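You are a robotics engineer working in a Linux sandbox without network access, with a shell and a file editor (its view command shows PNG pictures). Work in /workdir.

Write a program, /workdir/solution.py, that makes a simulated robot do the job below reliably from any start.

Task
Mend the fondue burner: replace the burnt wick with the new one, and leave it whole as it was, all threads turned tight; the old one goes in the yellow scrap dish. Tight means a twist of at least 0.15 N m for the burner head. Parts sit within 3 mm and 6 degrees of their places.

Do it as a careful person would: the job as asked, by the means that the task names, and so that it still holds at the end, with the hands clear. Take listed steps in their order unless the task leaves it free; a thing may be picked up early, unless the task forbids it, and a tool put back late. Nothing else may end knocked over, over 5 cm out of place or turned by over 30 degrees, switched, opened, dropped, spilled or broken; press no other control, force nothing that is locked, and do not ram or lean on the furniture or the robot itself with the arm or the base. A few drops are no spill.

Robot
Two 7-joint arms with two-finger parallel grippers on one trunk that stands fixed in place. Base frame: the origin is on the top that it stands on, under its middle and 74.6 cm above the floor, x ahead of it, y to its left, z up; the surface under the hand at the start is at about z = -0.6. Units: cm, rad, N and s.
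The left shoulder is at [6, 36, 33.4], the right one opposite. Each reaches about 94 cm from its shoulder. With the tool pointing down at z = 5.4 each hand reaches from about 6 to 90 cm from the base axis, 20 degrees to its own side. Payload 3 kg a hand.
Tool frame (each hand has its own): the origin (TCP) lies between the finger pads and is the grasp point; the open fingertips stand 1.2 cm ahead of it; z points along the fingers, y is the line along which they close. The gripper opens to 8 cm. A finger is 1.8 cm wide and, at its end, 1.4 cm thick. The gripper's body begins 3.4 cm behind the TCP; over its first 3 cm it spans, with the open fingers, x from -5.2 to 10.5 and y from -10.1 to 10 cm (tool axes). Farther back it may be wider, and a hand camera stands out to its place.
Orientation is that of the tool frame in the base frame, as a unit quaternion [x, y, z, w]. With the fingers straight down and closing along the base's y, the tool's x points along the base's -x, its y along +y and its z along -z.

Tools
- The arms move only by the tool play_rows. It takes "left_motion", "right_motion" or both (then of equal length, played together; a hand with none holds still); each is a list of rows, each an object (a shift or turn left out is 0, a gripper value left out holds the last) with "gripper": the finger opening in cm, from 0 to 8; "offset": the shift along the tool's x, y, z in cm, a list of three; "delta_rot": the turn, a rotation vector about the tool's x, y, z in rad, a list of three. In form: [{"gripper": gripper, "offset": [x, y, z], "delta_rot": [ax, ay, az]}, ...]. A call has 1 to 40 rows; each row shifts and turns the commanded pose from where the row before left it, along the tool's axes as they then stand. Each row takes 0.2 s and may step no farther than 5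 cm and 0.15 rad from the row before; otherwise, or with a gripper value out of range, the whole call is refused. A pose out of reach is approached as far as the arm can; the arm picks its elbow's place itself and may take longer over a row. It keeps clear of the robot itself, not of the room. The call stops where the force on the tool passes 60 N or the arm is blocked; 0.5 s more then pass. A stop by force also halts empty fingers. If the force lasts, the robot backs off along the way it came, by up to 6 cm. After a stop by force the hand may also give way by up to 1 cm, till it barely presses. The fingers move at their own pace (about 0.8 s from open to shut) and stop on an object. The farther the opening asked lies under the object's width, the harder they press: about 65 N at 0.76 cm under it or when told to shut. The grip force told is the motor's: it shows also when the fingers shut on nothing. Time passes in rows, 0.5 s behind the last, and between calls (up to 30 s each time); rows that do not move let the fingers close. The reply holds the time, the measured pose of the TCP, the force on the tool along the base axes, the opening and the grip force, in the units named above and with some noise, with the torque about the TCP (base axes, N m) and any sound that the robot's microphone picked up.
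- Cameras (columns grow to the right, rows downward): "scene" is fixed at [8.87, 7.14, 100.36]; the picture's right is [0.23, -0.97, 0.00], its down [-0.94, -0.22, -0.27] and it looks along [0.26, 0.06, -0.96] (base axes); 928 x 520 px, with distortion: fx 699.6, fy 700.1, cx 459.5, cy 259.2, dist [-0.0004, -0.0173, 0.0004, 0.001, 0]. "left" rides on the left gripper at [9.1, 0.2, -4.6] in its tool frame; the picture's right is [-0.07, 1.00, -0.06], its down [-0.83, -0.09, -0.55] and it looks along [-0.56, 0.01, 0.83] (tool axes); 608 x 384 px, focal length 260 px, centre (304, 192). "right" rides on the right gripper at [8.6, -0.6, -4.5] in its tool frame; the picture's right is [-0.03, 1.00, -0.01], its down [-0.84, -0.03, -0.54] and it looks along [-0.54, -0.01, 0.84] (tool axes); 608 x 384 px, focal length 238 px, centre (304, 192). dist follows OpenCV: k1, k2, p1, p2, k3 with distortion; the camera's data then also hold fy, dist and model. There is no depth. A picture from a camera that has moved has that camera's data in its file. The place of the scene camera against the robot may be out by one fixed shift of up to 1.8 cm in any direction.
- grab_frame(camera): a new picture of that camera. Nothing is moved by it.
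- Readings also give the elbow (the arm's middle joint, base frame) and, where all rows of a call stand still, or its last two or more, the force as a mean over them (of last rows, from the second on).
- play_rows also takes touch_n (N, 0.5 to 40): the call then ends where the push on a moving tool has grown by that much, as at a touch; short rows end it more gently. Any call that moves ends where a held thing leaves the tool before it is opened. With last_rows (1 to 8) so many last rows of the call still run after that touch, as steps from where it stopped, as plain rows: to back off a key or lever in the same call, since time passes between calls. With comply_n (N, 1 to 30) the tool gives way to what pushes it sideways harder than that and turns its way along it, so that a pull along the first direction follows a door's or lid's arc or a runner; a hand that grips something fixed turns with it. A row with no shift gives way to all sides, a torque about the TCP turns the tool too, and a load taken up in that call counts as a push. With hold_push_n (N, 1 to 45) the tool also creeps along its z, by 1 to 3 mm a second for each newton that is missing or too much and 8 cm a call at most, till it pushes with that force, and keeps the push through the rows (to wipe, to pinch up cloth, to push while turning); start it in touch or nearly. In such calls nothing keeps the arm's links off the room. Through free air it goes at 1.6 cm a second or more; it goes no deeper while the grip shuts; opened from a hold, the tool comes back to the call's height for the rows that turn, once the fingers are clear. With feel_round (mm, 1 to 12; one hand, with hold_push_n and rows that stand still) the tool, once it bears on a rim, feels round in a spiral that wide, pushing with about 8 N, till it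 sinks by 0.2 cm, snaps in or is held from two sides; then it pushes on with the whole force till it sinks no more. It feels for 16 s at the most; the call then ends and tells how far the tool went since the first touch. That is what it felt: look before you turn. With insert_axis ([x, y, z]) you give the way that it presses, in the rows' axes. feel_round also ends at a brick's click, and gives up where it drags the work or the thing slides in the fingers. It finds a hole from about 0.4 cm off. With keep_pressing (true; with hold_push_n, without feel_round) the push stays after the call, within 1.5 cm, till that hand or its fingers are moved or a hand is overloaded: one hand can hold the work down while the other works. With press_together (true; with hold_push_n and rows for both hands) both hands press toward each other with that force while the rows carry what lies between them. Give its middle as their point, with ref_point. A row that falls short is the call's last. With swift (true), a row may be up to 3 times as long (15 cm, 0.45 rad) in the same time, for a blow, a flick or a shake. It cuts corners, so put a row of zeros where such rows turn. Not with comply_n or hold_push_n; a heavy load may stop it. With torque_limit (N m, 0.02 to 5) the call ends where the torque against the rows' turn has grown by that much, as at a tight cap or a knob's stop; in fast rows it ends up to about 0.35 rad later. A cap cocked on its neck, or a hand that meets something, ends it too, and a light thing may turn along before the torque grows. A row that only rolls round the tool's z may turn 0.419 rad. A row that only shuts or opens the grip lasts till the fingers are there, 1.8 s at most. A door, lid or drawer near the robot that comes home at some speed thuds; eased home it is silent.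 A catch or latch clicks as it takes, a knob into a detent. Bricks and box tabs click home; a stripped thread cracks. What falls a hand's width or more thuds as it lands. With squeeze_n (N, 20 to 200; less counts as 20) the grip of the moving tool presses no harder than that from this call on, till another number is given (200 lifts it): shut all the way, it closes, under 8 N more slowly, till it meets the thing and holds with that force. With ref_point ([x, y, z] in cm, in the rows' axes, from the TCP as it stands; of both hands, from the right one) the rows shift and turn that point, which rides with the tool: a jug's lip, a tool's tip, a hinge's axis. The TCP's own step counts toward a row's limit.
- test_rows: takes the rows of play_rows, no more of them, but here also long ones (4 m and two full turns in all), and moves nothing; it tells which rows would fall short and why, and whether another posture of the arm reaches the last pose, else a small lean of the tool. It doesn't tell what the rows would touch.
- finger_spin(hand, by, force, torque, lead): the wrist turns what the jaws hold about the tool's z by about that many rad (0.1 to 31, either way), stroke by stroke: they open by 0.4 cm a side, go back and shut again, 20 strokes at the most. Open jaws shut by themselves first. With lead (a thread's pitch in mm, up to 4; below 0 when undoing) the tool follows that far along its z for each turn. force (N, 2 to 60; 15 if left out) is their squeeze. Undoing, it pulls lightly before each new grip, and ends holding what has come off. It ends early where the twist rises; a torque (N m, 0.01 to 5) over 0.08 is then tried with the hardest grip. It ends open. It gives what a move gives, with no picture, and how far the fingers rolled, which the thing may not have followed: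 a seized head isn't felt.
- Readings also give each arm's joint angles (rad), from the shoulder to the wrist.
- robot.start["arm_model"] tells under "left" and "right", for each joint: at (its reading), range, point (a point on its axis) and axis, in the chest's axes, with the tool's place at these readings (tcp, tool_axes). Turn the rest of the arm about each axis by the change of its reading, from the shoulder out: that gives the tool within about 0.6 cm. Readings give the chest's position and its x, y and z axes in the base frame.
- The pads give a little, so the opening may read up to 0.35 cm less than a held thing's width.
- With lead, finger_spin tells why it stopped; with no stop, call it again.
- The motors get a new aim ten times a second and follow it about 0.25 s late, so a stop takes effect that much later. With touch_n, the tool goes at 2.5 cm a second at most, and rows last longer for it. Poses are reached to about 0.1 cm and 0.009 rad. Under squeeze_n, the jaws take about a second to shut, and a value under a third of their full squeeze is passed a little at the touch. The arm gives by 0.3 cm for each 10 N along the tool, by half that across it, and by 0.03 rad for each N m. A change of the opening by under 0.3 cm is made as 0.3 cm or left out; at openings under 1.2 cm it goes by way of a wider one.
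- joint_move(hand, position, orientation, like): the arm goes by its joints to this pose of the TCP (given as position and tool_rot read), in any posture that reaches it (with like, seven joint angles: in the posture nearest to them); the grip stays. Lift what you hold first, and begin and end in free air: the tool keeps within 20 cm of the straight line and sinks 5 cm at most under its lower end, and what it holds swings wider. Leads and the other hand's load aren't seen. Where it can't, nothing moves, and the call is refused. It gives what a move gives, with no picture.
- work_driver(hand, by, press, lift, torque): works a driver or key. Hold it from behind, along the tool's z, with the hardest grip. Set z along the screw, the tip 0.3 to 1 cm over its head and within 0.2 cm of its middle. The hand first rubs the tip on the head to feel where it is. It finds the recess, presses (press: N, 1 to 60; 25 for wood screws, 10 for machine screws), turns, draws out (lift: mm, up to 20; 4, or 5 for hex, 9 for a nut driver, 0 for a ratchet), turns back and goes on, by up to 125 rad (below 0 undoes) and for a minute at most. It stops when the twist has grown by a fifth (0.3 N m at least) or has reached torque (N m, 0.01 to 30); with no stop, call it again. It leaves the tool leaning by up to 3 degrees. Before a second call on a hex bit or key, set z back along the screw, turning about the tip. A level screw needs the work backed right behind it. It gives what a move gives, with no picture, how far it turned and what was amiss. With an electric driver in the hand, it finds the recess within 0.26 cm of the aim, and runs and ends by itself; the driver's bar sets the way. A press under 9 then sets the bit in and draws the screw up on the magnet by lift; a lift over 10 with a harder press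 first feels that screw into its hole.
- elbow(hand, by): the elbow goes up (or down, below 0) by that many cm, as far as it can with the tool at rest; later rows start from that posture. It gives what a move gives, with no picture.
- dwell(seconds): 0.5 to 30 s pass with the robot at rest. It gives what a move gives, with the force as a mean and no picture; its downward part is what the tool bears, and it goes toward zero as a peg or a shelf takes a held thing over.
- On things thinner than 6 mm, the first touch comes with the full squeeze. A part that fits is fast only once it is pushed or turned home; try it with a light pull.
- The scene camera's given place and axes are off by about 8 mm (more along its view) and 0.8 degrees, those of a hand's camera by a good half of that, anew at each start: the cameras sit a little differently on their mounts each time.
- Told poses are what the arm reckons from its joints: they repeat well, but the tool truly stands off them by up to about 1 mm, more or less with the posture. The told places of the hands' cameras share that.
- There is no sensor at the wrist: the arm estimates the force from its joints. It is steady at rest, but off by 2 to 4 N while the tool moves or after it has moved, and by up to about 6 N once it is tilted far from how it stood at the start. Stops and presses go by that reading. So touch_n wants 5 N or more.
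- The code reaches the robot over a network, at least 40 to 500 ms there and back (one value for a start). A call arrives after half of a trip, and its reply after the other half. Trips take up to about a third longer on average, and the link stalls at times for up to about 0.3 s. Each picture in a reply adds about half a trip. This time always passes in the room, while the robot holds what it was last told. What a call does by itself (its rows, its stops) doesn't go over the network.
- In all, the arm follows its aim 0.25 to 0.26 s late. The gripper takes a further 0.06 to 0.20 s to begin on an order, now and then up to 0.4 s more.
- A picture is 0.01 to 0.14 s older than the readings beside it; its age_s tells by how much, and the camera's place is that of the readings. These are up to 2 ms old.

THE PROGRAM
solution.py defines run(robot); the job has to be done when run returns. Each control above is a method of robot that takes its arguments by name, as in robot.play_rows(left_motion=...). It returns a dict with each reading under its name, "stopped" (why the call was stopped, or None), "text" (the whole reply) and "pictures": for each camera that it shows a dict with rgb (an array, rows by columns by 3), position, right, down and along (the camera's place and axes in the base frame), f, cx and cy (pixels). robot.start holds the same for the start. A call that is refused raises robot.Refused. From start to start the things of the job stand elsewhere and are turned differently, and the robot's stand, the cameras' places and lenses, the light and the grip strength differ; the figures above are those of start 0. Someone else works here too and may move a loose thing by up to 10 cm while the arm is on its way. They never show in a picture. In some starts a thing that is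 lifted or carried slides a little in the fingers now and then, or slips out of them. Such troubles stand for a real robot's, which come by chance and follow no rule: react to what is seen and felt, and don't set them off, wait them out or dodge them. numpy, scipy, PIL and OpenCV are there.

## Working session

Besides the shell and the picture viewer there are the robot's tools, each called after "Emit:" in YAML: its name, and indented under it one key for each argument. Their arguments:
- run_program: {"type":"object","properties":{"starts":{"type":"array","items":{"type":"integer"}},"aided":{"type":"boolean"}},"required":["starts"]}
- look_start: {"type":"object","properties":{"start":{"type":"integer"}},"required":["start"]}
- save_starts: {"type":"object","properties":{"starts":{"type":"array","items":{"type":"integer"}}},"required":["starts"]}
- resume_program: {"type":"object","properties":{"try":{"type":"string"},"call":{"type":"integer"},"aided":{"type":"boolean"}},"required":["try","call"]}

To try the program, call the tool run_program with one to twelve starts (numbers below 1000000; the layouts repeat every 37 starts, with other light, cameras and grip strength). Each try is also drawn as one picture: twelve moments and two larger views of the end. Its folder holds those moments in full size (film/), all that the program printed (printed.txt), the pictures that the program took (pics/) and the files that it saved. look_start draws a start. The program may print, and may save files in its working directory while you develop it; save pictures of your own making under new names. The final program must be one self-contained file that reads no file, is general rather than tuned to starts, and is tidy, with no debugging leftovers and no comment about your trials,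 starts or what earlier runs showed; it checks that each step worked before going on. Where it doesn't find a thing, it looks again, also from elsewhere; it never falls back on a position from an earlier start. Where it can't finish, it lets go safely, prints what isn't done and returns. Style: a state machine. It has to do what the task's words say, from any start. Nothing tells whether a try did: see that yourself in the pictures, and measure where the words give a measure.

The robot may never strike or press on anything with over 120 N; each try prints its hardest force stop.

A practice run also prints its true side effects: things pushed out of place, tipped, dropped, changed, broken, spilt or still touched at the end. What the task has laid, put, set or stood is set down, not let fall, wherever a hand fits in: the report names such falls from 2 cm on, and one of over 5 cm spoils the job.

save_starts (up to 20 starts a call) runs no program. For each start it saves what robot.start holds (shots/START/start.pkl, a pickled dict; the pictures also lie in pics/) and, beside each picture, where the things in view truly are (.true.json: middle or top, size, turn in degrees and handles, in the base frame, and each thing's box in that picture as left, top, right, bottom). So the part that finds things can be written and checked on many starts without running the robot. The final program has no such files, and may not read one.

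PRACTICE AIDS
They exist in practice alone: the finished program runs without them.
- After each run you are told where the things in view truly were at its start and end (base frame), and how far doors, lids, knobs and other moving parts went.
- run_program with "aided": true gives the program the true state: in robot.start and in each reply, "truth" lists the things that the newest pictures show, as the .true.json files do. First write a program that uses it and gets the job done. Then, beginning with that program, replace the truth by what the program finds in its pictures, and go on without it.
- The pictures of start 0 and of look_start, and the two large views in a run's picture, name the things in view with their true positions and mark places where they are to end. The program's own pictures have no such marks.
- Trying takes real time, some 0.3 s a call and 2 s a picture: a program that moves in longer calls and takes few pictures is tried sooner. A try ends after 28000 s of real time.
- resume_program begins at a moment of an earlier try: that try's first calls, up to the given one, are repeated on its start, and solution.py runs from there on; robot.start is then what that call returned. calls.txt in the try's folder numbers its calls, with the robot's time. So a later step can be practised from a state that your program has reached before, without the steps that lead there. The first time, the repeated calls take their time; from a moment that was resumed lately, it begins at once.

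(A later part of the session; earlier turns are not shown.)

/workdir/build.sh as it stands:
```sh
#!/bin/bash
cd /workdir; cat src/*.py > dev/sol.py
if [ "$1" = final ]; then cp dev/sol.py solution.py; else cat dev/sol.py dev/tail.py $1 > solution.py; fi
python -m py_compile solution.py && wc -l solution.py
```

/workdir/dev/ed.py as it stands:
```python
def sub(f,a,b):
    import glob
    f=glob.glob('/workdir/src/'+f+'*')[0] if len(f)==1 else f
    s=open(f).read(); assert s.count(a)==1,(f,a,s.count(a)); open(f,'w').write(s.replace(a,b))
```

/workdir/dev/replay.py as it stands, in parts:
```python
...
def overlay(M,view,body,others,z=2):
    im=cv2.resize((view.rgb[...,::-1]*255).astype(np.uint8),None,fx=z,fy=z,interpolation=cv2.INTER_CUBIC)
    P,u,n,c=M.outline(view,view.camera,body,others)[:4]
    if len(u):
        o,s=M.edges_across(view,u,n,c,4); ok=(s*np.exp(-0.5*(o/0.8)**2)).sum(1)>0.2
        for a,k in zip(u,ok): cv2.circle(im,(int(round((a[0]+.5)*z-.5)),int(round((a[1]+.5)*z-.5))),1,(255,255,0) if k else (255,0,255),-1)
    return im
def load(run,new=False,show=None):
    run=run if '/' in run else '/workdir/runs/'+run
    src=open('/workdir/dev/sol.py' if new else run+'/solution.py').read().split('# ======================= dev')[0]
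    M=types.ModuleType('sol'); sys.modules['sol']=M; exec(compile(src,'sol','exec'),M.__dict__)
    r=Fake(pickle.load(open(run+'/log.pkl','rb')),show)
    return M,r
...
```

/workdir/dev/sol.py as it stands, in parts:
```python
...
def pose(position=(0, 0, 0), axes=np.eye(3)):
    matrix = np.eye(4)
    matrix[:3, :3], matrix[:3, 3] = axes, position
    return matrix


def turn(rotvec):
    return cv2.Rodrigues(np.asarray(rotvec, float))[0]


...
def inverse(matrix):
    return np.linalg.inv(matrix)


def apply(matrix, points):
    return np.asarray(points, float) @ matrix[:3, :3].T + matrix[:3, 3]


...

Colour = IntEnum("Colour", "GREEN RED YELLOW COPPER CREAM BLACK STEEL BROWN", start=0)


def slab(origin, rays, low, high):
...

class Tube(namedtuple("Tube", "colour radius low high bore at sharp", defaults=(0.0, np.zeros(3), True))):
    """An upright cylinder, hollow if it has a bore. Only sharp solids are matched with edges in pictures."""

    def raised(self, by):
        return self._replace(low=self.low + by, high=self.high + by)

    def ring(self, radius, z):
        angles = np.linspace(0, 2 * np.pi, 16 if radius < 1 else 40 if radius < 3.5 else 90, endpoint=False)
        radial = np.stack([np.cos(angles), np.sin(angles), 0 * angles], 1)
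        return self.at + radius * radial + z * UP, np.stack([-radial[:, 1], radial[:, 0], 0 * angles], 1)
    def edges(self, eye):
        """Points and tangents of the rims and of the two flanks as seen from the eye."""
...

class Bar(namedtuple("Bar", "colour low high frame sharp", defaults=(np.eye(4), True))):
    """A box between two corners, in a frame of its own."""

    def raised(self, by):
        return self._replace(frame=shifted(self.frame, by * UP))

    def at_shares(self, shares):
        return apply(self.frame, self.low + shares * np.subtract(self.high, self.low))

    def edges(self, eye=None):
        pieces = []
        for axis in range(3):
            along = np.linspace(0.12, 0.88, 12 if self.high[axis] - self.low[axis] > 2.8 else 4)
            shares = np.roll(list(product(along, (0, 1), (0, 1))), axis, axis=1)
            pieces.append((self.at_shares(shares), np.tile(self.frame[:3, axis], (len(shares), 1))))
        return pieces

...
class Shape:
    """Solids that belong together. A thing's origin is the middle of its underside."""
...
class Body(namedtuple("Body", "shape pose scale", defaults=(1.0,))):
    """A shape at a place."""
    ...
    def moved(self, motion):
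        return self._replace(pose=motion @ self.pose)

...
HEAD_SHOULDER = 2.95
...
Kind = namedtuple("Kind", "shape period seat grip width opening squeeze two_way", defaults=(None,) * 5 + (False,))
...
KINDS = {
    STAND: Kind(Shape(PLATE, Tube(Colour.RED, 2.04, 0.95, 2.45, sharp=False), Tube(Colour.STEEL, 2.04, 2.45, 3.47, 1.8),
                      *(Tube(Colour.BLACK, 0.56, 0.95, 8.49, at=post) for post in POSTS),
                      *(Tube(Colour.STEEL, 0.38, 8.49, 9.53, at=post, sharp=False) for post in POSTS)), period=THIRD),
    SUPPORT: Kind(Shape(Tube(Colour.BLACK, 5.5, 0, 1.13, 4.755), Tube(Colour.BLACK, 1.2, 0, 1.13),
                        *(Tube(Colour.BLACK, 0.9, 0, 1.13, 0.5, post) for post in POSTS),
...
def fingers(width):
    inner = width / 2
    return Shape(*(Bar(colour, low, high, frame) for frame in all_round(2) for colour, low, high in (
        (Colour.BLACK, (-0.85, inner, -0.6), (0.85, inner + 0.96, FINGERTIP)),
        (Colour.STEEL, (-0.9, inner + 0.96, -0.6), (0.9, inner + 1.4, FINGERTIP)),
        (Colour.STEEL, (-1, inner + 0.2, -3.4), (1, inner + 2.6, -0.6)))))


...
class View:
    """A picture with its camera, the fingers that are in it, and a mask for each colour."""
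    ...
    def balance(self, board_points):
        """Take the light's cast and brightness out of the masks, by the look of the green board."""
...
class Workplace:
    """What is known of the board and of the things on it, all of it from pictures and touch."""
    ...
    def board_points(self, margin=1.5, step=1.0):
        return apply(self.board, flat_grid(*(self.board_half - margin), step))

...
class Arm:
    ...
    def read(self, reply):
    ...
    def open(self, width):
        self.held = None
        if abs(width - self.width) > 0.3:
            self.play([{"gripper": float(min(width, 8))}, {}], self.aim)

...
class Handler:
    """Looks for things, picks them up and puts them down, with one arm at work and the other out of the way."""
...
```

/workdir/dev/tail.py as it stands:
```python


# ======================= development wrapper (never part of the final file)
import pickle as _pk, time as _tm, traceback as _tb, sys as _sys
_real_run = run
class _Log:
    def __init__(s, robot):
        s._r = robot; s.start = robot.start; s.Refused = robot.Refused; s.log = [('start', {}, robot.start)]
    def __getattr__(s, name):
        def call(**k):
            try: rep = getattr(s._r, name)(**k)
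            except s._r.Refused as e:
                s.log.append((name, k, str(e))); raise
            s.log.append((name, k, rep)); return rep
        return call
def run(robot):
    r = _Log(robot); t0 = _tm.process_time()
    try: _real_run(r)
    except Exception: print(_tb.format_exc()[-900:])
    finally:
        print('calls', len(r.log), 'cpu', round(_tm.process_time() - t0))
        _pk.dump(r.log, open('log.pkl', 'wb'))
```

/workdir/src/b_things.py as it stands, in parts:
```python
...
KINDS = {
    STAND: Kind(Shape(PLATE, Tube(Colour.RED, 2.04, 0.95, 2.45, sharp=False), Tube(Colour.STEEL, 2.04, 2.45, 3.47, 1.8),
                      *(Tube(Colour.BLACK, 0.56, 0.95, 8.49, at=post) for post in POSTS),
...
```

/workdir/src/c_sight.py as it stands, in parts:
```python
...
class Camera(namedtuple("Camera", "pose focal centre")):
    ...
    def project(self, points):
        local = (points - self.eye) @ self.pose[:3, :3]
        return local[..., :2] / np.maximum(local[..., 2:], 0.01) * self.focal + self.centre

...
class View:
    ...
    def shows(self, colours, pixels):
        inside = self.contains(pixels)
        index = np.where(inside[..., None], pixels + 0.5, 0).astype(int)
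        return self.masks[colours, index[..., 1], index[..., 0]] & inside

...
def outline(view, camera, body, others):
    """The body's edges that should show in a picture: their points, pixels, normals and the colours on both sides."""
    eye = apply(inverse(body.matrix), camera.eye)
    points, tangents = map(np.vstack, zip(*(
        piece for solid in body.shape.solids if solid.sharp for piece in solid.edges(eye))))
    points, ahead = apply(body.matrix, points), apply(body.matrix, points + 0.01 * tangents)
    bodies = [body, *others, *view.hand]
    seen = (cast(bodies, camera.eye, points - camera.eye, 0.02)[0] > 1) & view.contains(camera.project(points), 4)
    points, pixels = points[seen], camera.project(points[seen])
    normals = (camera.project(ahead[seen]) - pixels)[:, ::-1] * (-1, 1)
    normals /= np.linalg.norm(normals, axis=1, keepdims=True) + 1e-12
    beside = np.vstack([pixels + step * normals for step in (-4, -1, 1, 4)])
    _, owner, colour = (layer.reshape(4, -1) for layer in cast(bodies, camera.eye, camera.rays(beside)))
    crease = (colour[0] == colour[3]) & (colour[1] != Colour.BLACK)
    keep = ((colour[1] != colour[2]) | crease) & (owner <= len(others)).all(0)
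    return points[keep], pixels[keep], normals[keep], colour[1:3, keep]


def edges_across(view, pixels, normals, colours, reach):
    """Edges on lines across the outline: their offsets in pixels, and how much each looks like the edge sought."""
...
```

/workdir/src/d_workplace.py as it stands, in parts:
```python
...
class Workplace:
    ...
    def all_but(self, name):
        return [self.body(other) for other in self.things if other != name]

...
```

View /workdir/pics/m.png

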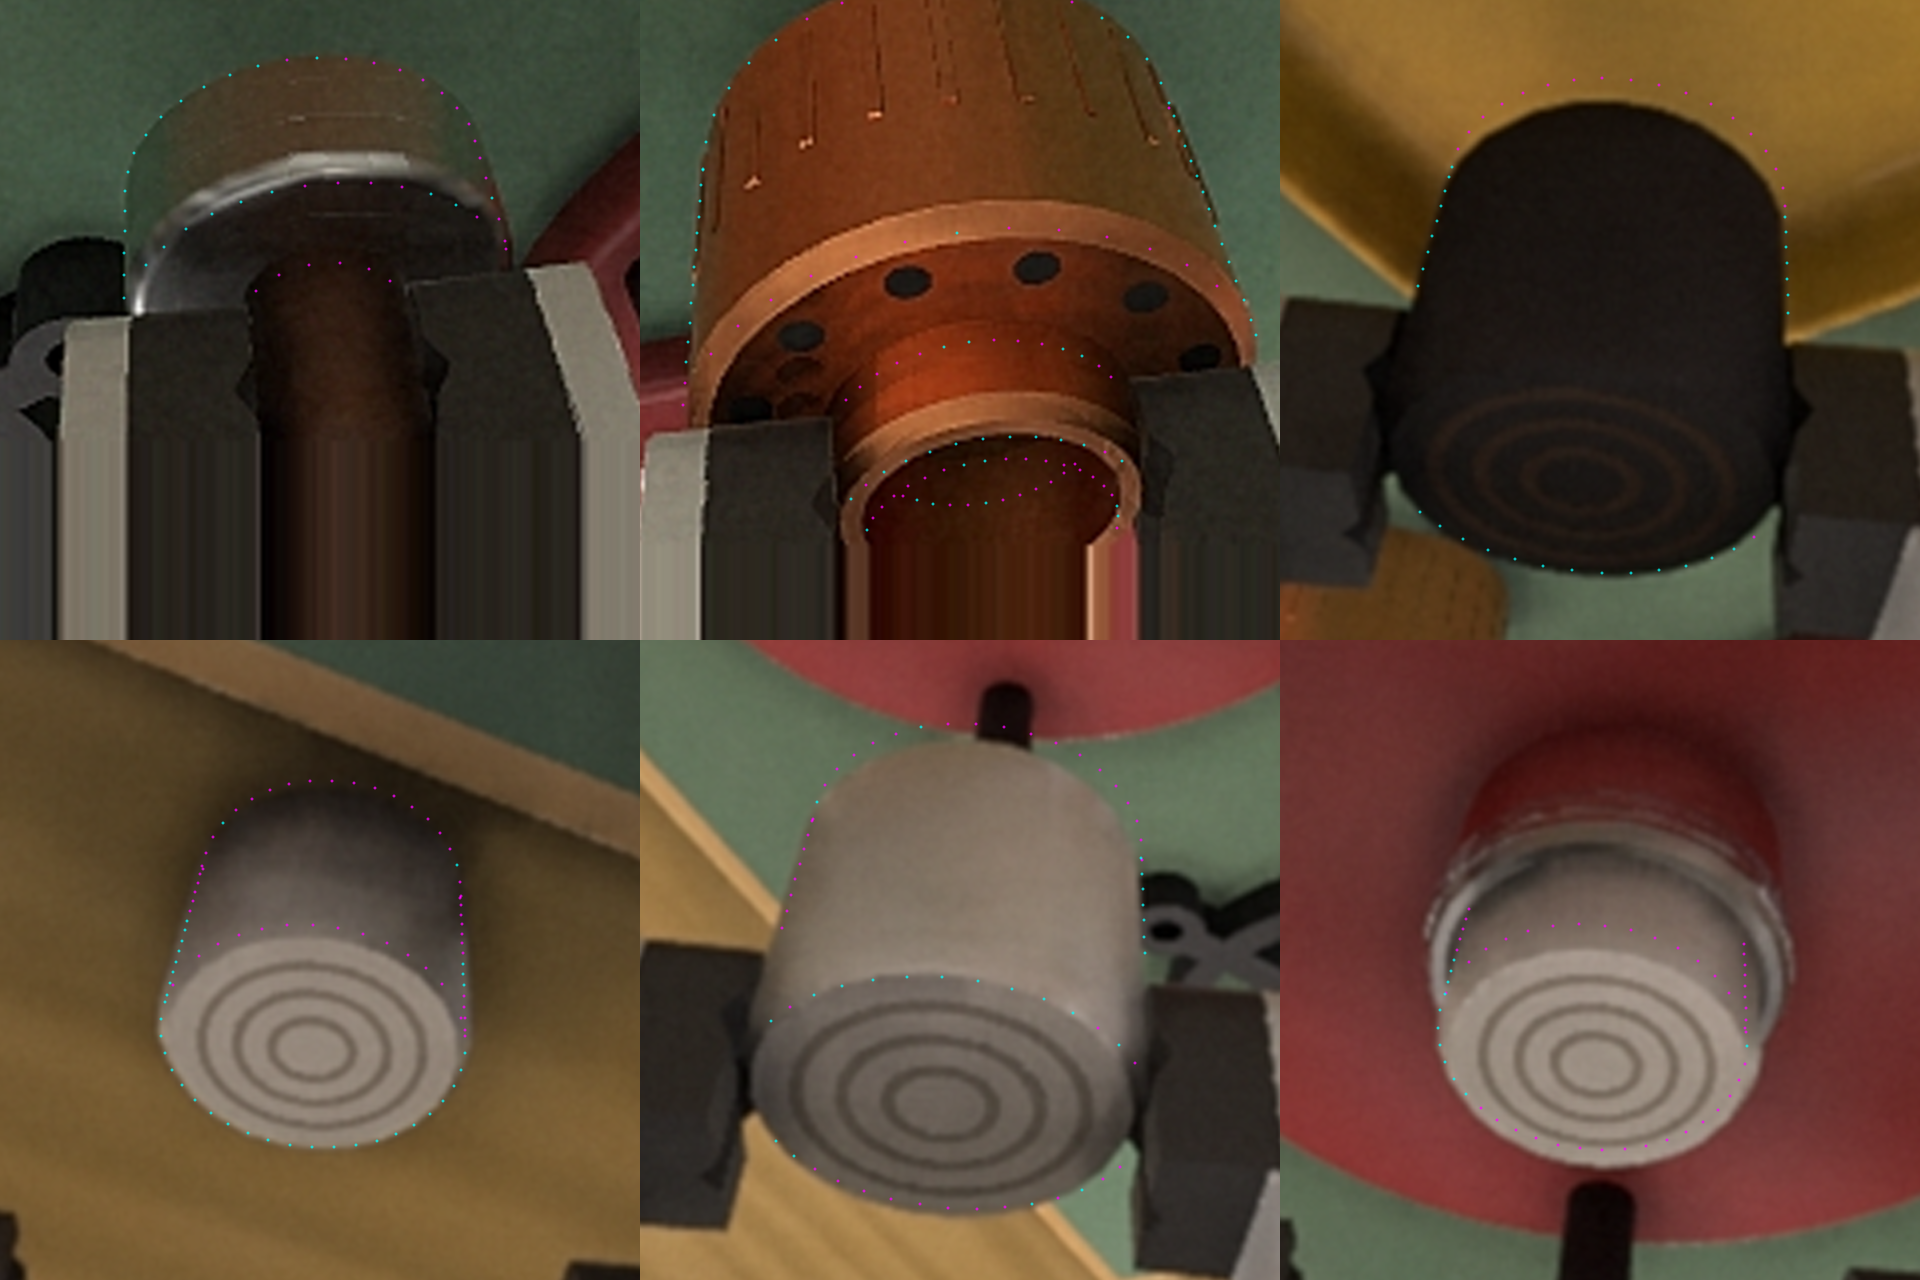

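```bash
cd /workdir && cat > dev/collect.py <<'E'
"""collect views from replays: (run, call) -> view arrays, camera, things, truth"""
import sys; sys.path.insert(0,'/workdir/dev')
from replay import *
def collect(run):
    M,r=load(run); M.print=lambda *x:0; out={}
    ol=M.Handler.look
    def look(s):
        v=ol(s)
        if s.arm.calibrated:
            p=s.place
            out[r.i]=dict(pic=r.log[r.i][2]['pictures'][s.arm.side],cerr=s.arm.camera_error,tool=s.arm.pose,width=s.arm.width,held=s.arm.held,
              things={n:(b.pose,b.scale) for n,b in p.things.items()},mounted=list(p.mounted),board=p.board,half=p.board_half,truth=dict(r.truth))
        return v
    M.Handler.look=look
    try: M.run(r)
    except End: pass
    return out
if __name__=='__main__':
    for run in sys.argv[1:]:
        o=collect(run); pickle.dump(o,open('/workdir/runs/%s/views.pkl'%run,'wb'))
        print(run,[(k,v['held']) if v['held'] else k for k,v in o.items()])
E
python dev/collect.py 013_start0 013_start17 013_start20
cat > dev/views.py <<'E'
import sys,pickle,numpy as np; sys.path.insert(0,'/workdir/dev')
import sol as M
np.set_printoptions(suppress=True,precision=3,linewidth=200)
_c={}
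def get(run,call):
    if run not in _c: _c[run]=pickle.load(open('/workdir/runs/%s/views.pkl'%run,'rb'))
    d=_c[run][call]; p=M.Workplace(); p.board,p.board_half,p.mounted=d['board'],d['half'],list(d['mounted'])
    for n,(P,s) in d['things'].items(): p.things[n]=M.Body(M.KINDS[n].shape,P,s)
    v=M.View(d['pic'],d['cerr'],[M.Body(M.fingers(d['width']),d['tool'])]); v.balance(p.board_points())
    return v,p,d
E
```

```text
013_start0 [19, 23, (32, 'pot support'), 41, 45, (54, 'snuffer'), 63, 67, 81, 84]
013_start17 [19, 23, (32, 'pot support'), 41, 45, (54, 'snuffer'), 63, 67, 81, 84]
013_start20 [19, 23, (32, 'pot support'), 41, 45, (54, 'snuffer'), 63, 67, 81, 84, (95, 'burner head'), 117, 120, 124, (133, 'burnt wick'), (136, 'burnt wick'), 145, 148, 152, (161, 'new wick'), (164, 'new wick'), 171, 173, 177, 181, 185, 188, (197, 'new wick'), (202, 'new wick')]
```

```bash
cd /workdir && python - <<'E'
import sys; sys.path.insert(0,'dev')
from ed import sub
sub('a','''Colour = IntEnum("Colour", "GREEN RED YELLOW COPPER CREAM BLACK STEEL BROWN", start=0)
''','''Colour = IntEnum("Colour", "GREEN RED YELLOW COPPER CREAM BLACK STEEL BROWN", start=0)
Shows = IntEnum("Shows", "NO_EDGES OUTLINE CREASES", start=0)  # which edges of a solid can be told in a picture
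''')
sub('a','''class Tube(namedtuple("Tube", "colour radius low high bore at sharp", defaults=(0.0, np.zeros(3), True))):
    """An upright cylinder, hollow if it has a bore. Only sharp solids are matched with edges in pictures."""''',
'''class Tube(namedtuple("Tube", "colour radius low high bore at shows", defaults=(0.0, np.zeros(3), Shows.CREASES))):
    """An upright cylinder, hollow if it has a bore."""''')
sub('a','''"colour low high frame sharp", defaults=(np.eye(4), True)''','''"colour low high frame shows", defaults=(np.eye(4), Shows.CREASES)''')
s=open('src/b_things.py').read().replace('sharp=False','shows=Shows.NO_EDGES'); open('src/b_things.py','w').write(s)
sub('c','''    points, tangents = map(np.vstack, zip(*(
        piece for solid in body.shape.solids if solid.sharp for piece in solid.edges(eye))))
''','''    points, tangents, shows = map(np.concatenate, zip(*(
        (points, tangents, [solid.shows] * len(points))
        for solid in body.shape.solids if solid.shows for points, tangents in solid.edges(eye))))
''')
sub('c','''crease = (colour[0] == colour[3]) & (colour[1] != Colour.BLACK)''','''crease = (shows[seen] == Shows.CREASES) & (colour[0] == colour[3]) & (colour[1] != Colour.BLACK)''')
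E
./build.sh
cat > dev/dims.py <<'E'
from views import *
import cv2
from scipy.optimize import least_squares
T,C,S=M.Tube,M.Colour,M.Shows
def wick(q,col): r,h,tr,tz,br,bz=q; return M.Shape(T(col,r,bz,h-tz,shows=S.OUTLINE),T(col,r-tr,1,h),T(col,r-br,0,1,shows=S.OUTLINE))
def head(q,col=C.COPPER): r,z1,r2,z2,r3,z3,r4,z4,b=q; return M.Shape(T(col,r,0,z1),T(col,r2,1,z2),T(col,r3,1,z3,b),T(col,r4,1,z4,b))
def snuf(q,col=None): r,z1,r2,z2,r3,z3=q; return M.Shape(T(C.STEEL,r,0,z1),T(C.STEEL,r2,0.5,z2),T(C.BROWN,r3,z2,z3,shows=S.OUTLINE))
def solve(make,q0,sq,cases):
    q0=np.array(q0,float); data=[]
    for run,calls,name,tiltfree in cases:
        vs=[get(run,c) for c in calls]; p=vs[-1][1]
        b=p.body(name)
        if name in p.mounted:
            m=list(p.mounted); p.mounted=[x for x in m if x!=name]
        o=p.all_but(name)
        if not tiltfree: b=b._replace(pose=M.pose(b.middle-b.shape.height/2*b.scale*M.UP))
        data.append(([v[0] for v in vs],b,o,tiltfree,M.KINDS[name].shape.solids[0].colour))
    n=len(q0); x=np.r_[q0,np.zeros(5*len(data))]
    sig=np.r_[sq,np.concatenate([[.15,.15,.1]+[.06 if d[3] else .005]*2 for d in data])]; x0=x.copy()
    def body(x,i):
        v=x[n+5*i:n+5*i+5]; b=data[i][1]; F=M.pose(b.middle)
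        return b._replace(shape=make(x[:n],data[i][4])).moved(F@M.pose(v[:3],M.turn([v[3],v[4],0]))@M.inverse(F))
    def allpts(b,cam):
        eye=M.apply(M.inverse(b.matrix),cam.eye)
        return cam.project(M.apply(b.matrix,np.vstack([p for s in b.shape.solids for p,t in s.edges(eye)])))
    for reach,blur in ((8,3),(8,2.5),(6,2),(5,1.5),(4,1),(4,1),(4,.8),(4,.7),(4,.7)):
        Js,Os,Ss,cnt=[],[],[],[]
        for i,d in enumerate(data):
            b=body(x,i)
            for v in d[0]:
                P,u,nm,c=M.outline(v,v.camera,b,d[2]); A=allpts(b,v.camera)
                idx=np.linalg.norm(u[:,None]-A[None],axis=2).argmin(1)
                J=np.zeros((len(u),len(x)))
                for k in list(range(n))+list(range(n+5*i,n+5*i+5)):
                    y=x.copy(); y[k]+=1e-5; B=allpts(body(y,i),v.camera)
                    if len(B)==len(A): J[:,k]=((B[idx]-A[idx])*nm).sum(1)/1e-5
                o,s=M.edges_across(v,u,nm,c,reach); Js.append(J);Os.append(o);Ss.append(s);cnt.append(len(u))
        J,O,St=map(np.vstack,(Js,Os,Ss)); step=np.zeros(len(x)); pr=np.diag(sig**-2.)
        for _ in range(8):
            pull=St*np.exp(-.5*((O-(J@step)[:,None])/blur)**2); sup=pull.sum(1); W=J.T/(sup+.2)/(2*blur)**2
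            H=W*sup@J+pr; step=np.linalg.solve(H,W@(pull*O).sum(1)-pr@(x-x0))
        x+=step
    print(x[:n],'+-',np.sqrt(np.diag(np.linalg.inv(H)))[:n]); print(np.array([f.mean() for f in np.split(sup>.2,np.cumsum(cnt)[:-1])])); print(x[n:].reshape(-1,5))
    from replay import overlay
    ims=[]
    for i,d in enumerate(data):
        b=body(x,i); v=d[0][-1]; c=v.camera.project(b.middle)*4
        ims.append(cv2.getRectSubPix(overlay(M,v,b,d[2],4),(640,640),(float(c[0]),float(c[1]))))
    return ims
if __name__=='__main__':
    R='013_start20'
    a=solve(wick,[1.69,2.85,.1,.1,.2,.25],[.05,.05,.1,.2,.2,.3],[(R,[133],M.OLD_WICK,0),(R,[136],M.OLD_WICK,0),(R,[145],M.OLD_WICK,0),(R,[148,152],M.NEW_WICK,0),(R,[161],M.NEW_WICK,1),(R,[164],M.NEW_WICK,1),(R,[185,188],M.NEW_WICK,0),(R,[197],M.NEW_WICK,0),(R,[120,124],M.OLD_WICK,0)])
    b=solve(head,[2.47,2.78,2.3,2.95,1.27,3.6,1.14,3.73,1.0],[.1]*9,[(R,[95],M.HEAD,0)]+[(r,cs,M.HEAD,0) for r in (R,'013_start0','013_start17') for cs in([63,67],)])
    c=solve(snuf,[1.68,1.15,1.55,1.28,.68,2.72],[.1]*6,[(r,cs,M.SNUFFER,0) for r in (R,'013_start0','013_start17') for cs in([41,45],[54])])
    cv2.imwrite('/workdir/pics/m.png',np.vstack([np.hstack([a[1],a[7],b[0]]),np.hstack([b[2],c[2],c[3]])]))
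E
cd dev && python dims.py
```

```text
1375 solution.py
[1.702 2.927 0.122 0.171 0.188 0.245] +- [0.006 0.029 0.009 0.019 0.031 0.039]
[1.    1.    1.    0.891 0.768 0.671 0.48  0.961 0.842 0.805 0.91  0.883]
[[ 0.03   0.169 -0.075 -0.    -0.   ]
 [-0.054  0.158 -0.063 -0.    -0.   ]
 [ 0.134 -0.252 -0.202  0.001 -0.   ]
 [-0.031 -0.121  0.146  0.    -0.001]
 [ 0.059  0.049  0.035 -0.046  0.034]
 [-0.025  0.033  0.002 -0.019  0.029]
 [ 0.005 -0.125  0.412  0.002  0.   ]
 [-0.021 -0.023  0.091 -0.003 -0.001]
 [-0.039  0.03  -0.006  0.001  0.   ]]
[2.49 2.73 2.3  2.95 1.02 3.69 1.02 3.69 1.02] +- [0.01 0.02 0.01 0.02 0.01 0.02 0.01 0.02 0.  ]
[0.97 0.98 0.96 0.99 0.95 0.95 0.93]
[[-0.06 -0.05 -0.19  0.    0.  ]
 [ 0.   -0.02  0.05 -0.    0.  ]
 [-0.05 -0.04  0.01  0.   -0.  ]
 [-0.01 -0.03  0.02  0.    0.  ]]
[1.68 1.22 1.68 1.23 0.69 2.67] +- [0.01 0.02 0.01 0.02 0.01 0.03]
[0.93 0.84 0.75 0.83 0.78 0.66 0.93 0.81 0.69]
[[ 0.03  0.   -0.08  0.   -0.  ]
 [ 0.09  0.1   0.1   0.    0.  ]
 [-0.02 -0.01 -0.08  0.    0.  ]
 [ 0.05  0.05 -0.16  0.   -0.  ]
 [-0.   -0.02 -0.11  0.   -0.  ]
 [ 0.03  0.02  0.15  0.   -0.  ]]
```

View /workdir/pics/m.png

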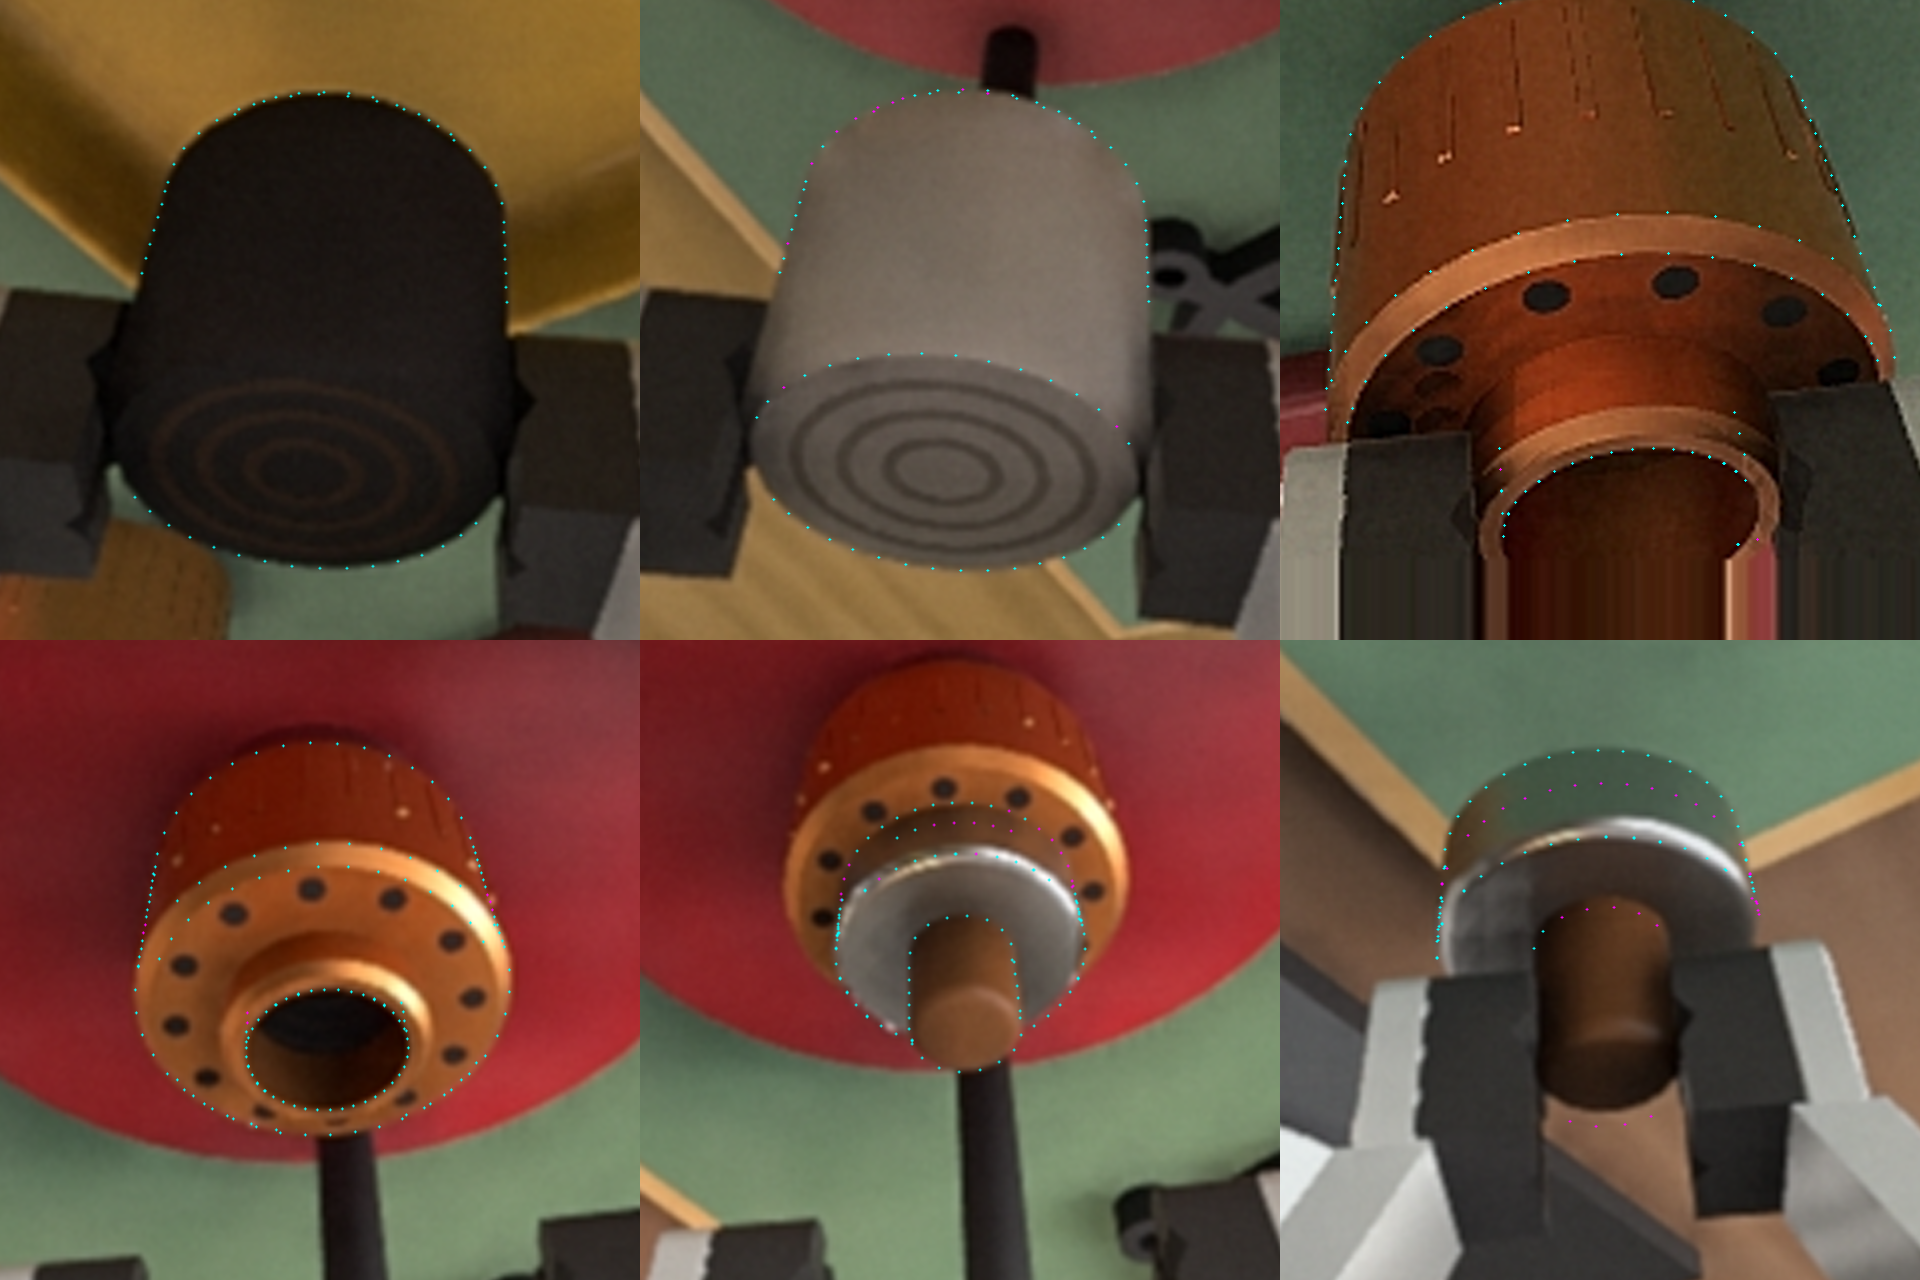

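```bash
cd /workdir/dev && cat > dims2.py <<'E'
import dims
from dims import *
src=open('dims.py').read().split("if __name__")[0].replace("((8,3),(8,2.5),(6,2),(5,1.5),","((5,1.3),(5,1.3),"); exec(src)
R='013_start20'
def head(q,col=C.COPPER): r,z1,r2,z2,r3,z3,r4,z4,b=q; return M.Shape(T(col,r,0,z1),T(col,r2,1,z2),T(col,r3,1,z3),T(col,r4,1,z4,b))
b=solve(head,[2.48,2.74,2.3,2.95,1.29,3.52,1.13,3.71,1.02],[.03,.05,.05,.02,.03,.05,.02,.03,.03],[(R,[95],M.HEAD,0)]+[(r,cs,M.HEAD,0) for r in (R,'013_start0','013_start17') for cs in([63,67],)])
c=solve(snuf,[1.68,1.1,1.55,1.28,.68,2.67],[.02,.05,.04,.02,.03,.03],[(r,cs,M.SNUFFER,0) for r in (R,'013_start0','013_start17') for cs in([41,45],[54])])
cv2.imwrite('/workdir/pics/m.png',cv2.resize(np.vstack([np.hstack([b[0],b[1],b[3]]),np.hstack([c[1],c[4],c[5]])]),None,fx=.8,fy=.8,interpolation=cv2.INTER_AREA))
E
python dims2.py
```

```text
[2.486 2.733 2.3   2.957 1.301 3.477 1.029 3.699 1.022] +- [0.006 0.017 0.008 0.014 0.007 0.017 0.006 0.014 0.006]
[0.919 0.954 0.954 0.868 0.941 0.907 0.92 ]
[[-0.062 -0.051 -0.185  0.001  0.001]
 [ 0.001 -0.026  0.029  0.002 -0.   ]
 [-0.042 -0.031  0.004  0.001  0.   ]
 [-0.013 -0.038 -0.004  0.002  0.   ]]
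[1.68 1.06 1.62 1.24 0.7  2.63] +- [0.01 0.02 0.01 0.01 0.01 0.02]
[0.97 0.94 0.73 0.71 0.85 0.82 0.84 0.84 0.81]
[[ 0.02 -0.01 -0.03  0.   -0.  ]
 [ 0.07  0.05  0.    0.    0.  ]
 [-0.01  0.01 -0.04 -0.    0.  ]
 [ 0.04  0.04 -0.25 -0.    0.  ]
 [ 0.01  0.01 -0.04  0.    0.  ]
 [ 0.01 -0.03  0.02  0.    0.  ]]
```

View /workdir/pics/m.png

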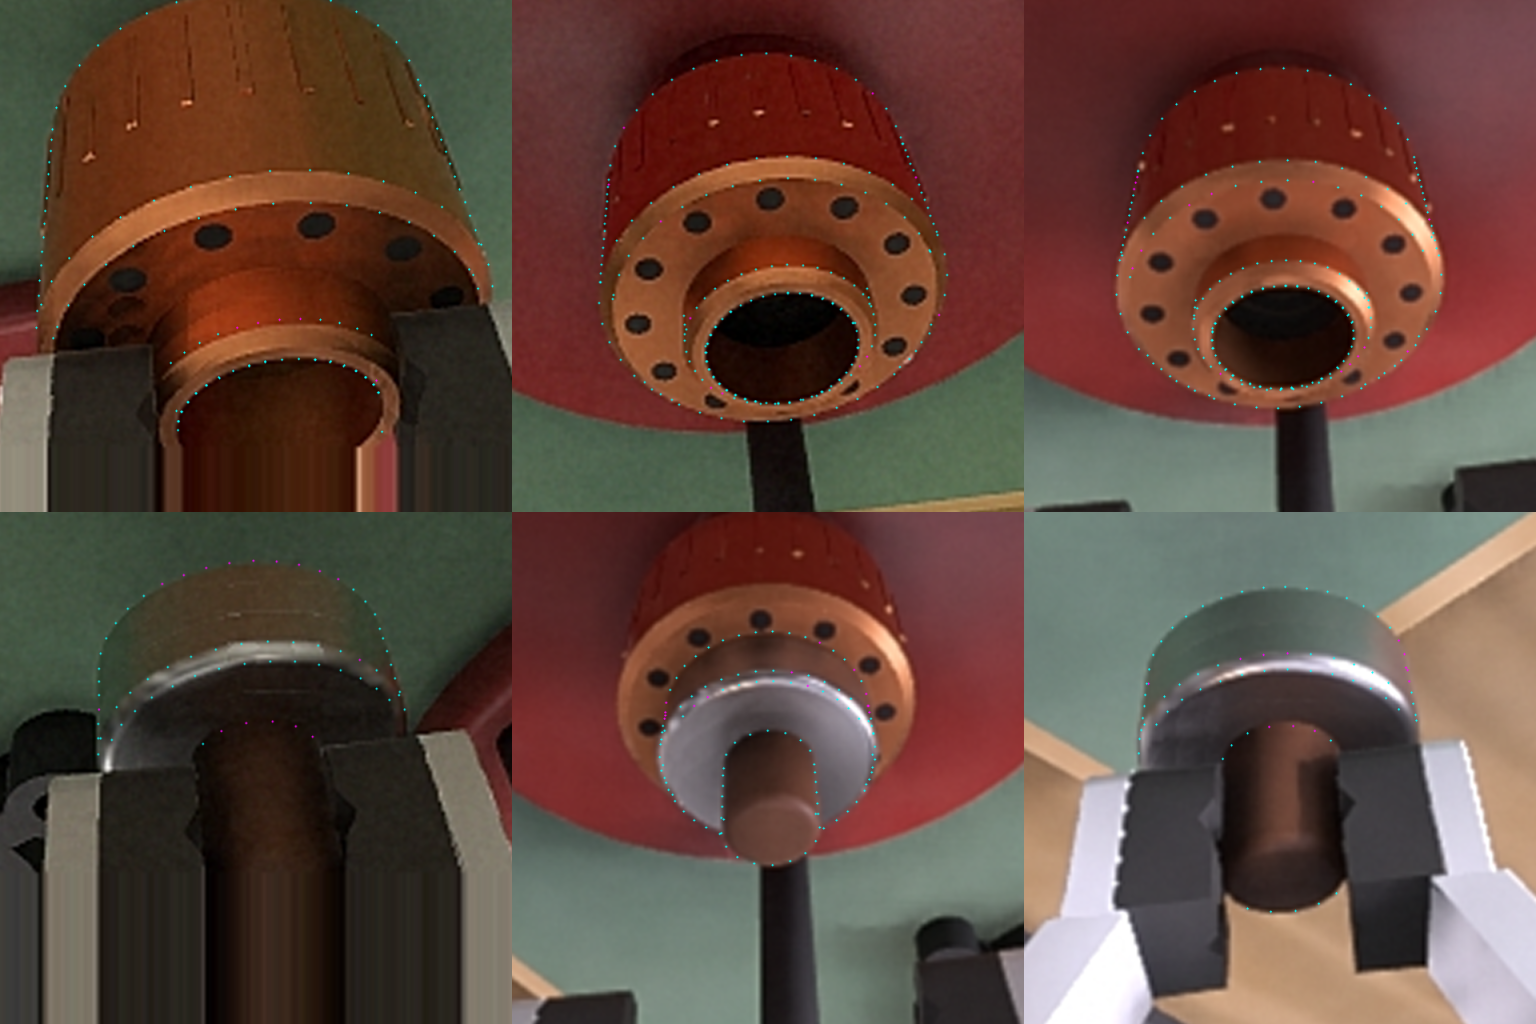

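```bash
cd /workdir && python - <<'E'
import sys; sys.path.insert(0,'dev')
from ed import sub
sub('b','''    return Kind(Shape(Tube(colour, 1.69, 0, 2.85)), period=0, seat=1.9,
                grip=(0, 0, 2.95), width=3.33, opening=4.8, squeeze=20, two_way=True)''',
'''    return Kind(Shape(Tube(colour, 1.51, 0, 1, shows=Shows.OUTLINE), Tube(colour, 1.7, 0.24, 2.73, shows=Shows.OUTLINE),
                      Tube(colour, 1.58, 2, 2.9)),
                period=0, seat=1.91, grip=(0, 0, 2.95), width=3.33, opening=4.8, squeeze=20, two_way=True)''')
sub('b','''Shape(Tube(Colour.STEEL, 1.68, 0, 1.28), Tube(Colour.BROWN, 0.68, 1.28, 2.72)),''',
'''Shape(Tube(Colour.STEEL, 1.68, 0, 1.06), Tube(Colour.STEEL, 1.62, 1, 1.25),
                        Tube(Colour.BROWN, 0.69, 1.25, 2.64, shows=Shows.OUTLINE)),''')
sub('b','''Shape(Tube(Colour.COPPER, 2.47, 0, 2.88), Tube(Colour.COPPER, 1.27, HEAD_SHOULDER, 3.73, 1.0)),''',
'''Shape(Tube(Colour.COPPER, 2.485, 0, 2.735), Tube(Colour.COPPER, 2.3, 2.6, 2.955),
                     Tube(Colour.COPPER, 1.29, 2.8, 3.49), Tube(Colour.COPPER, 1.05, 3.4, 3.7, 1.01)),''')
sub('b','HEAD_SHOULDER = 2.95\n','')
E
python - <<'E'
import json,glob,numpy as np,cv2
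for s in (16,19,20,26):
    d=json.load(open(glob.glob(f'/workdir/shots/{s}/pics/*scene*.true.json')[0])); d=d if isinstance(d,list) else d['things']
    print(s,[(t['name'][:9],t['centre'][:2],t['yaw']) for t in d if t['name'] in('new wick','burner head','scrap dish','fondue burner leaflet')])
ims=[cv2.imread(glob.glob(f'/workdir/shots/{s}/pics/*scene*.png')[0]) for s in (16,19,20,26)]
cv2.imwrite('/workdir/pics/m.png',cv2.resize(np.vstack([np.hstack(ims[:2]),np.hstack(ims[2:])]),None,fx=.75,fy=.75,interpolation=cv2.INTER_AREA))
E
python - <<'E'
import pickle
L=pickle.load(open('/workdir/runs/013_start20/log.pkl','rb'))
for i,(n,k,r) in enumerate(L):
    if not isinstance(r,str) and 'leant' in r['text']: print(i,n,r['right_position'],r['right_joint angles'],r['right_elbow'],[l for l in r['text'].split('\n') if 'leant' in l])
print(L[0][2]['arm_model']['right'])
E
```

```text
16 [('new wick', [55.7, -19.8], 86.0), ('burner he', [37.8, -20.7], 148.0), ('fondue bu', [35.8, -51.5], 147.0), ('scrap dis', [54.9, -35.0], -38.0)]
19 [('new wick', [56.1, -22.6], 36.0), ('burner he', [37.9, -20.7], 149.0), ('fondue bu', [33.8, -50.2], 149.0), ('scrap dis', [58.8, -34.7], -36.0)]
20 [('new wick', [61.2, -11.6], -97.0), ('burner he', [39.1, -17.3], 150.0), ('fondue bu', [35.6, -47.8], 150.0), ('scrap dis', [58.4, -32.1], -22.0)]
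26 [('new wick', [63.2, -23.4], 96.0), ('burner he', [36.5, -20.7], 146.0), ('fondue bu', [42.2, -57.4], 145.0), ('scrap dis', [54.7, -32.7], -149.0)]
205 play_rows [19.39, 4.25, 4.64] [0.688, 0.354, 0.424, 2.649, -0.419, 0.106, -0.593] [17.8, -21.93, 60.42] ['the right upper arm leant on something, up to 4 N']
206 play_rows [19.34, 4.35, 3.98] [0.721, 0.375, 0.387, 2.641, -0.438, 0.093, -0.578] [18.01, -21.3, 60.0] ['the right upper arm leant on something, up to 6 N']
{'at': [-0.39811, -0.41888, 0.00052, 2.42182, 0.00017, 1.13953, -0.39881], 'range': [[-2.86234, 2.86234], [-1.72788, 1.72788], [-2.86234, 2.86234], [0.10472, 3.03687], [-2.86234, 2.86234], [-0.57596, 3.12414], [-3.64774, 2.07694]], 'point': [[6.0, -36.0, 0.0], [6.0, -36.0, 0.0], [-5.85, -31.02, 28.87], [1.1, -33.93, 32.23], [36.44, -48.78, 23.64], [36.44, -48.78, 23.64], [44.54, -52.18, 12.93]], 'axis': [[0.0, 0.0, 1.0], [0.3878, 0.9218, 0.0], [-0.3749, 0.1577, 0.9136], [0.3873, 0.922, -0.0002], [0.8372, -0.3517, -0.4188], [0.3873, 0.9219, -0.0001], [-0.0008, 0.0003, -1.0]], 'slides': [False, False, False, False, False, False, False], 'tcp': [44.53, -52.18, 2.93], 'tool_axes': [[-1.0, -0.001, 0.0008], [-0.001, 1.0, 0.0003], [-0.0008, 0.0003, -1.0]]}
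```

View /workdir/pics/m.png

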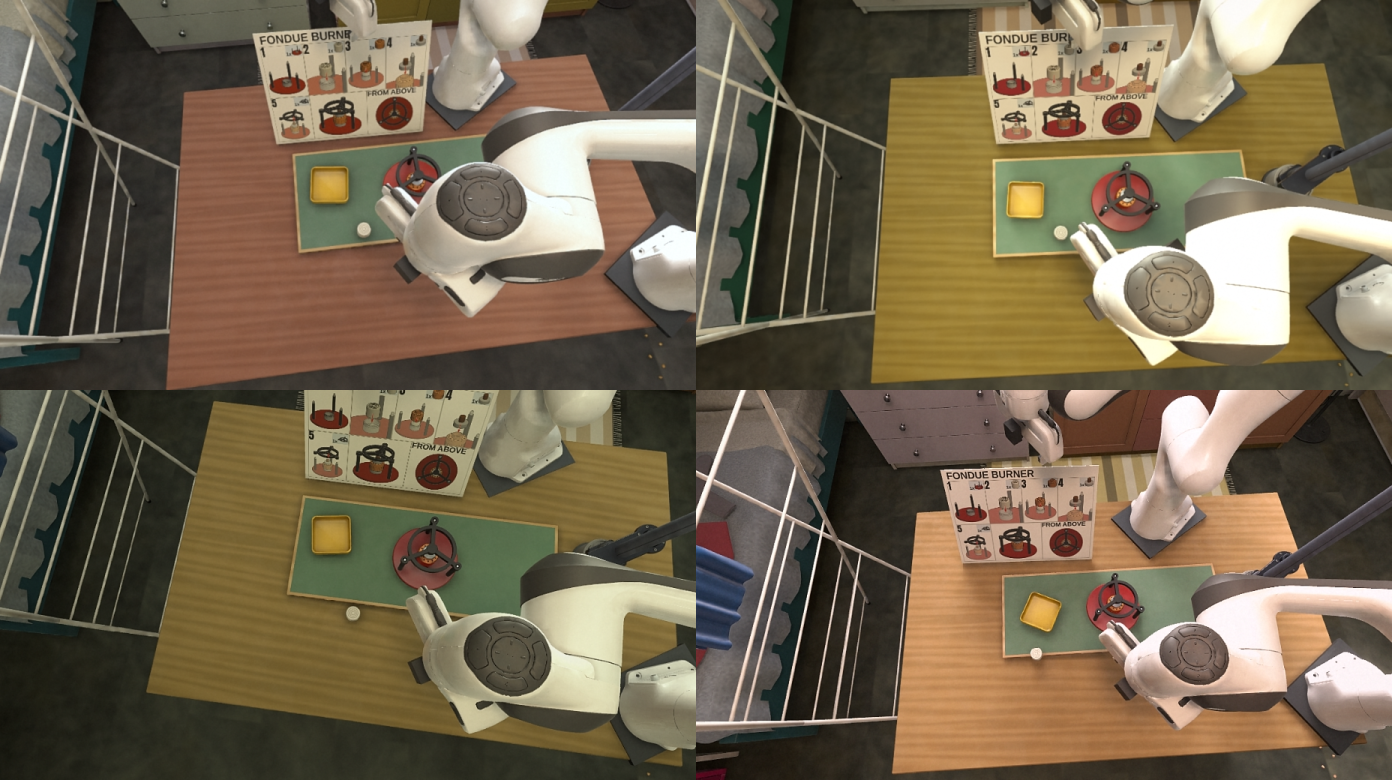

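```bash
cd /workdir && ./build.sh && python - <<'E'
import sys; sys.path.insert(0,'dev')
import pickle,numpy as np,cv2,sol as M
ims=[]
for s in (0,19,20,26,2,29):
    st=pickle.load(open(f'shots/{s}/start.pkl','rb')); v=M.View(st['pictures']['scene'])
    im=np.ascontiguousarray((v.rgb[...,::-1]**0.7*255).astype(np.uint8))
    for x in (0,10):
        for z in range(0,70,10):
            u=v.camera.project(np.array([x,0,z-0.6])); cv2.circle(im,tuple(int(a) for a in u),3,(0,0,255) if x else (0,255,0),-1)
    c=np.clip(v.camera.project(np.array([8,0,10.])),(200,150),(728,370)); ims.append(cv2.getRectSubPix(im,(400,300),(float(c[0]),float(c[1])))); print(s,v.camera.eye)
cv2.imwrite('pics/m.png',np.vstack([np.hstack(ims[:3]),np.hstack(ims[3:])]))
E
```

```text
1377 solution.py
0 [  8.87   7.14 100.36]
19 [ 63.74 -13.88  93.13]
20 [66.36 -1.73 98.63]
26 [69.81 -6.84 94.6 ]
2 [17.25 82.13 71.67]
29 [-47.58 -31.85  88.63]
```

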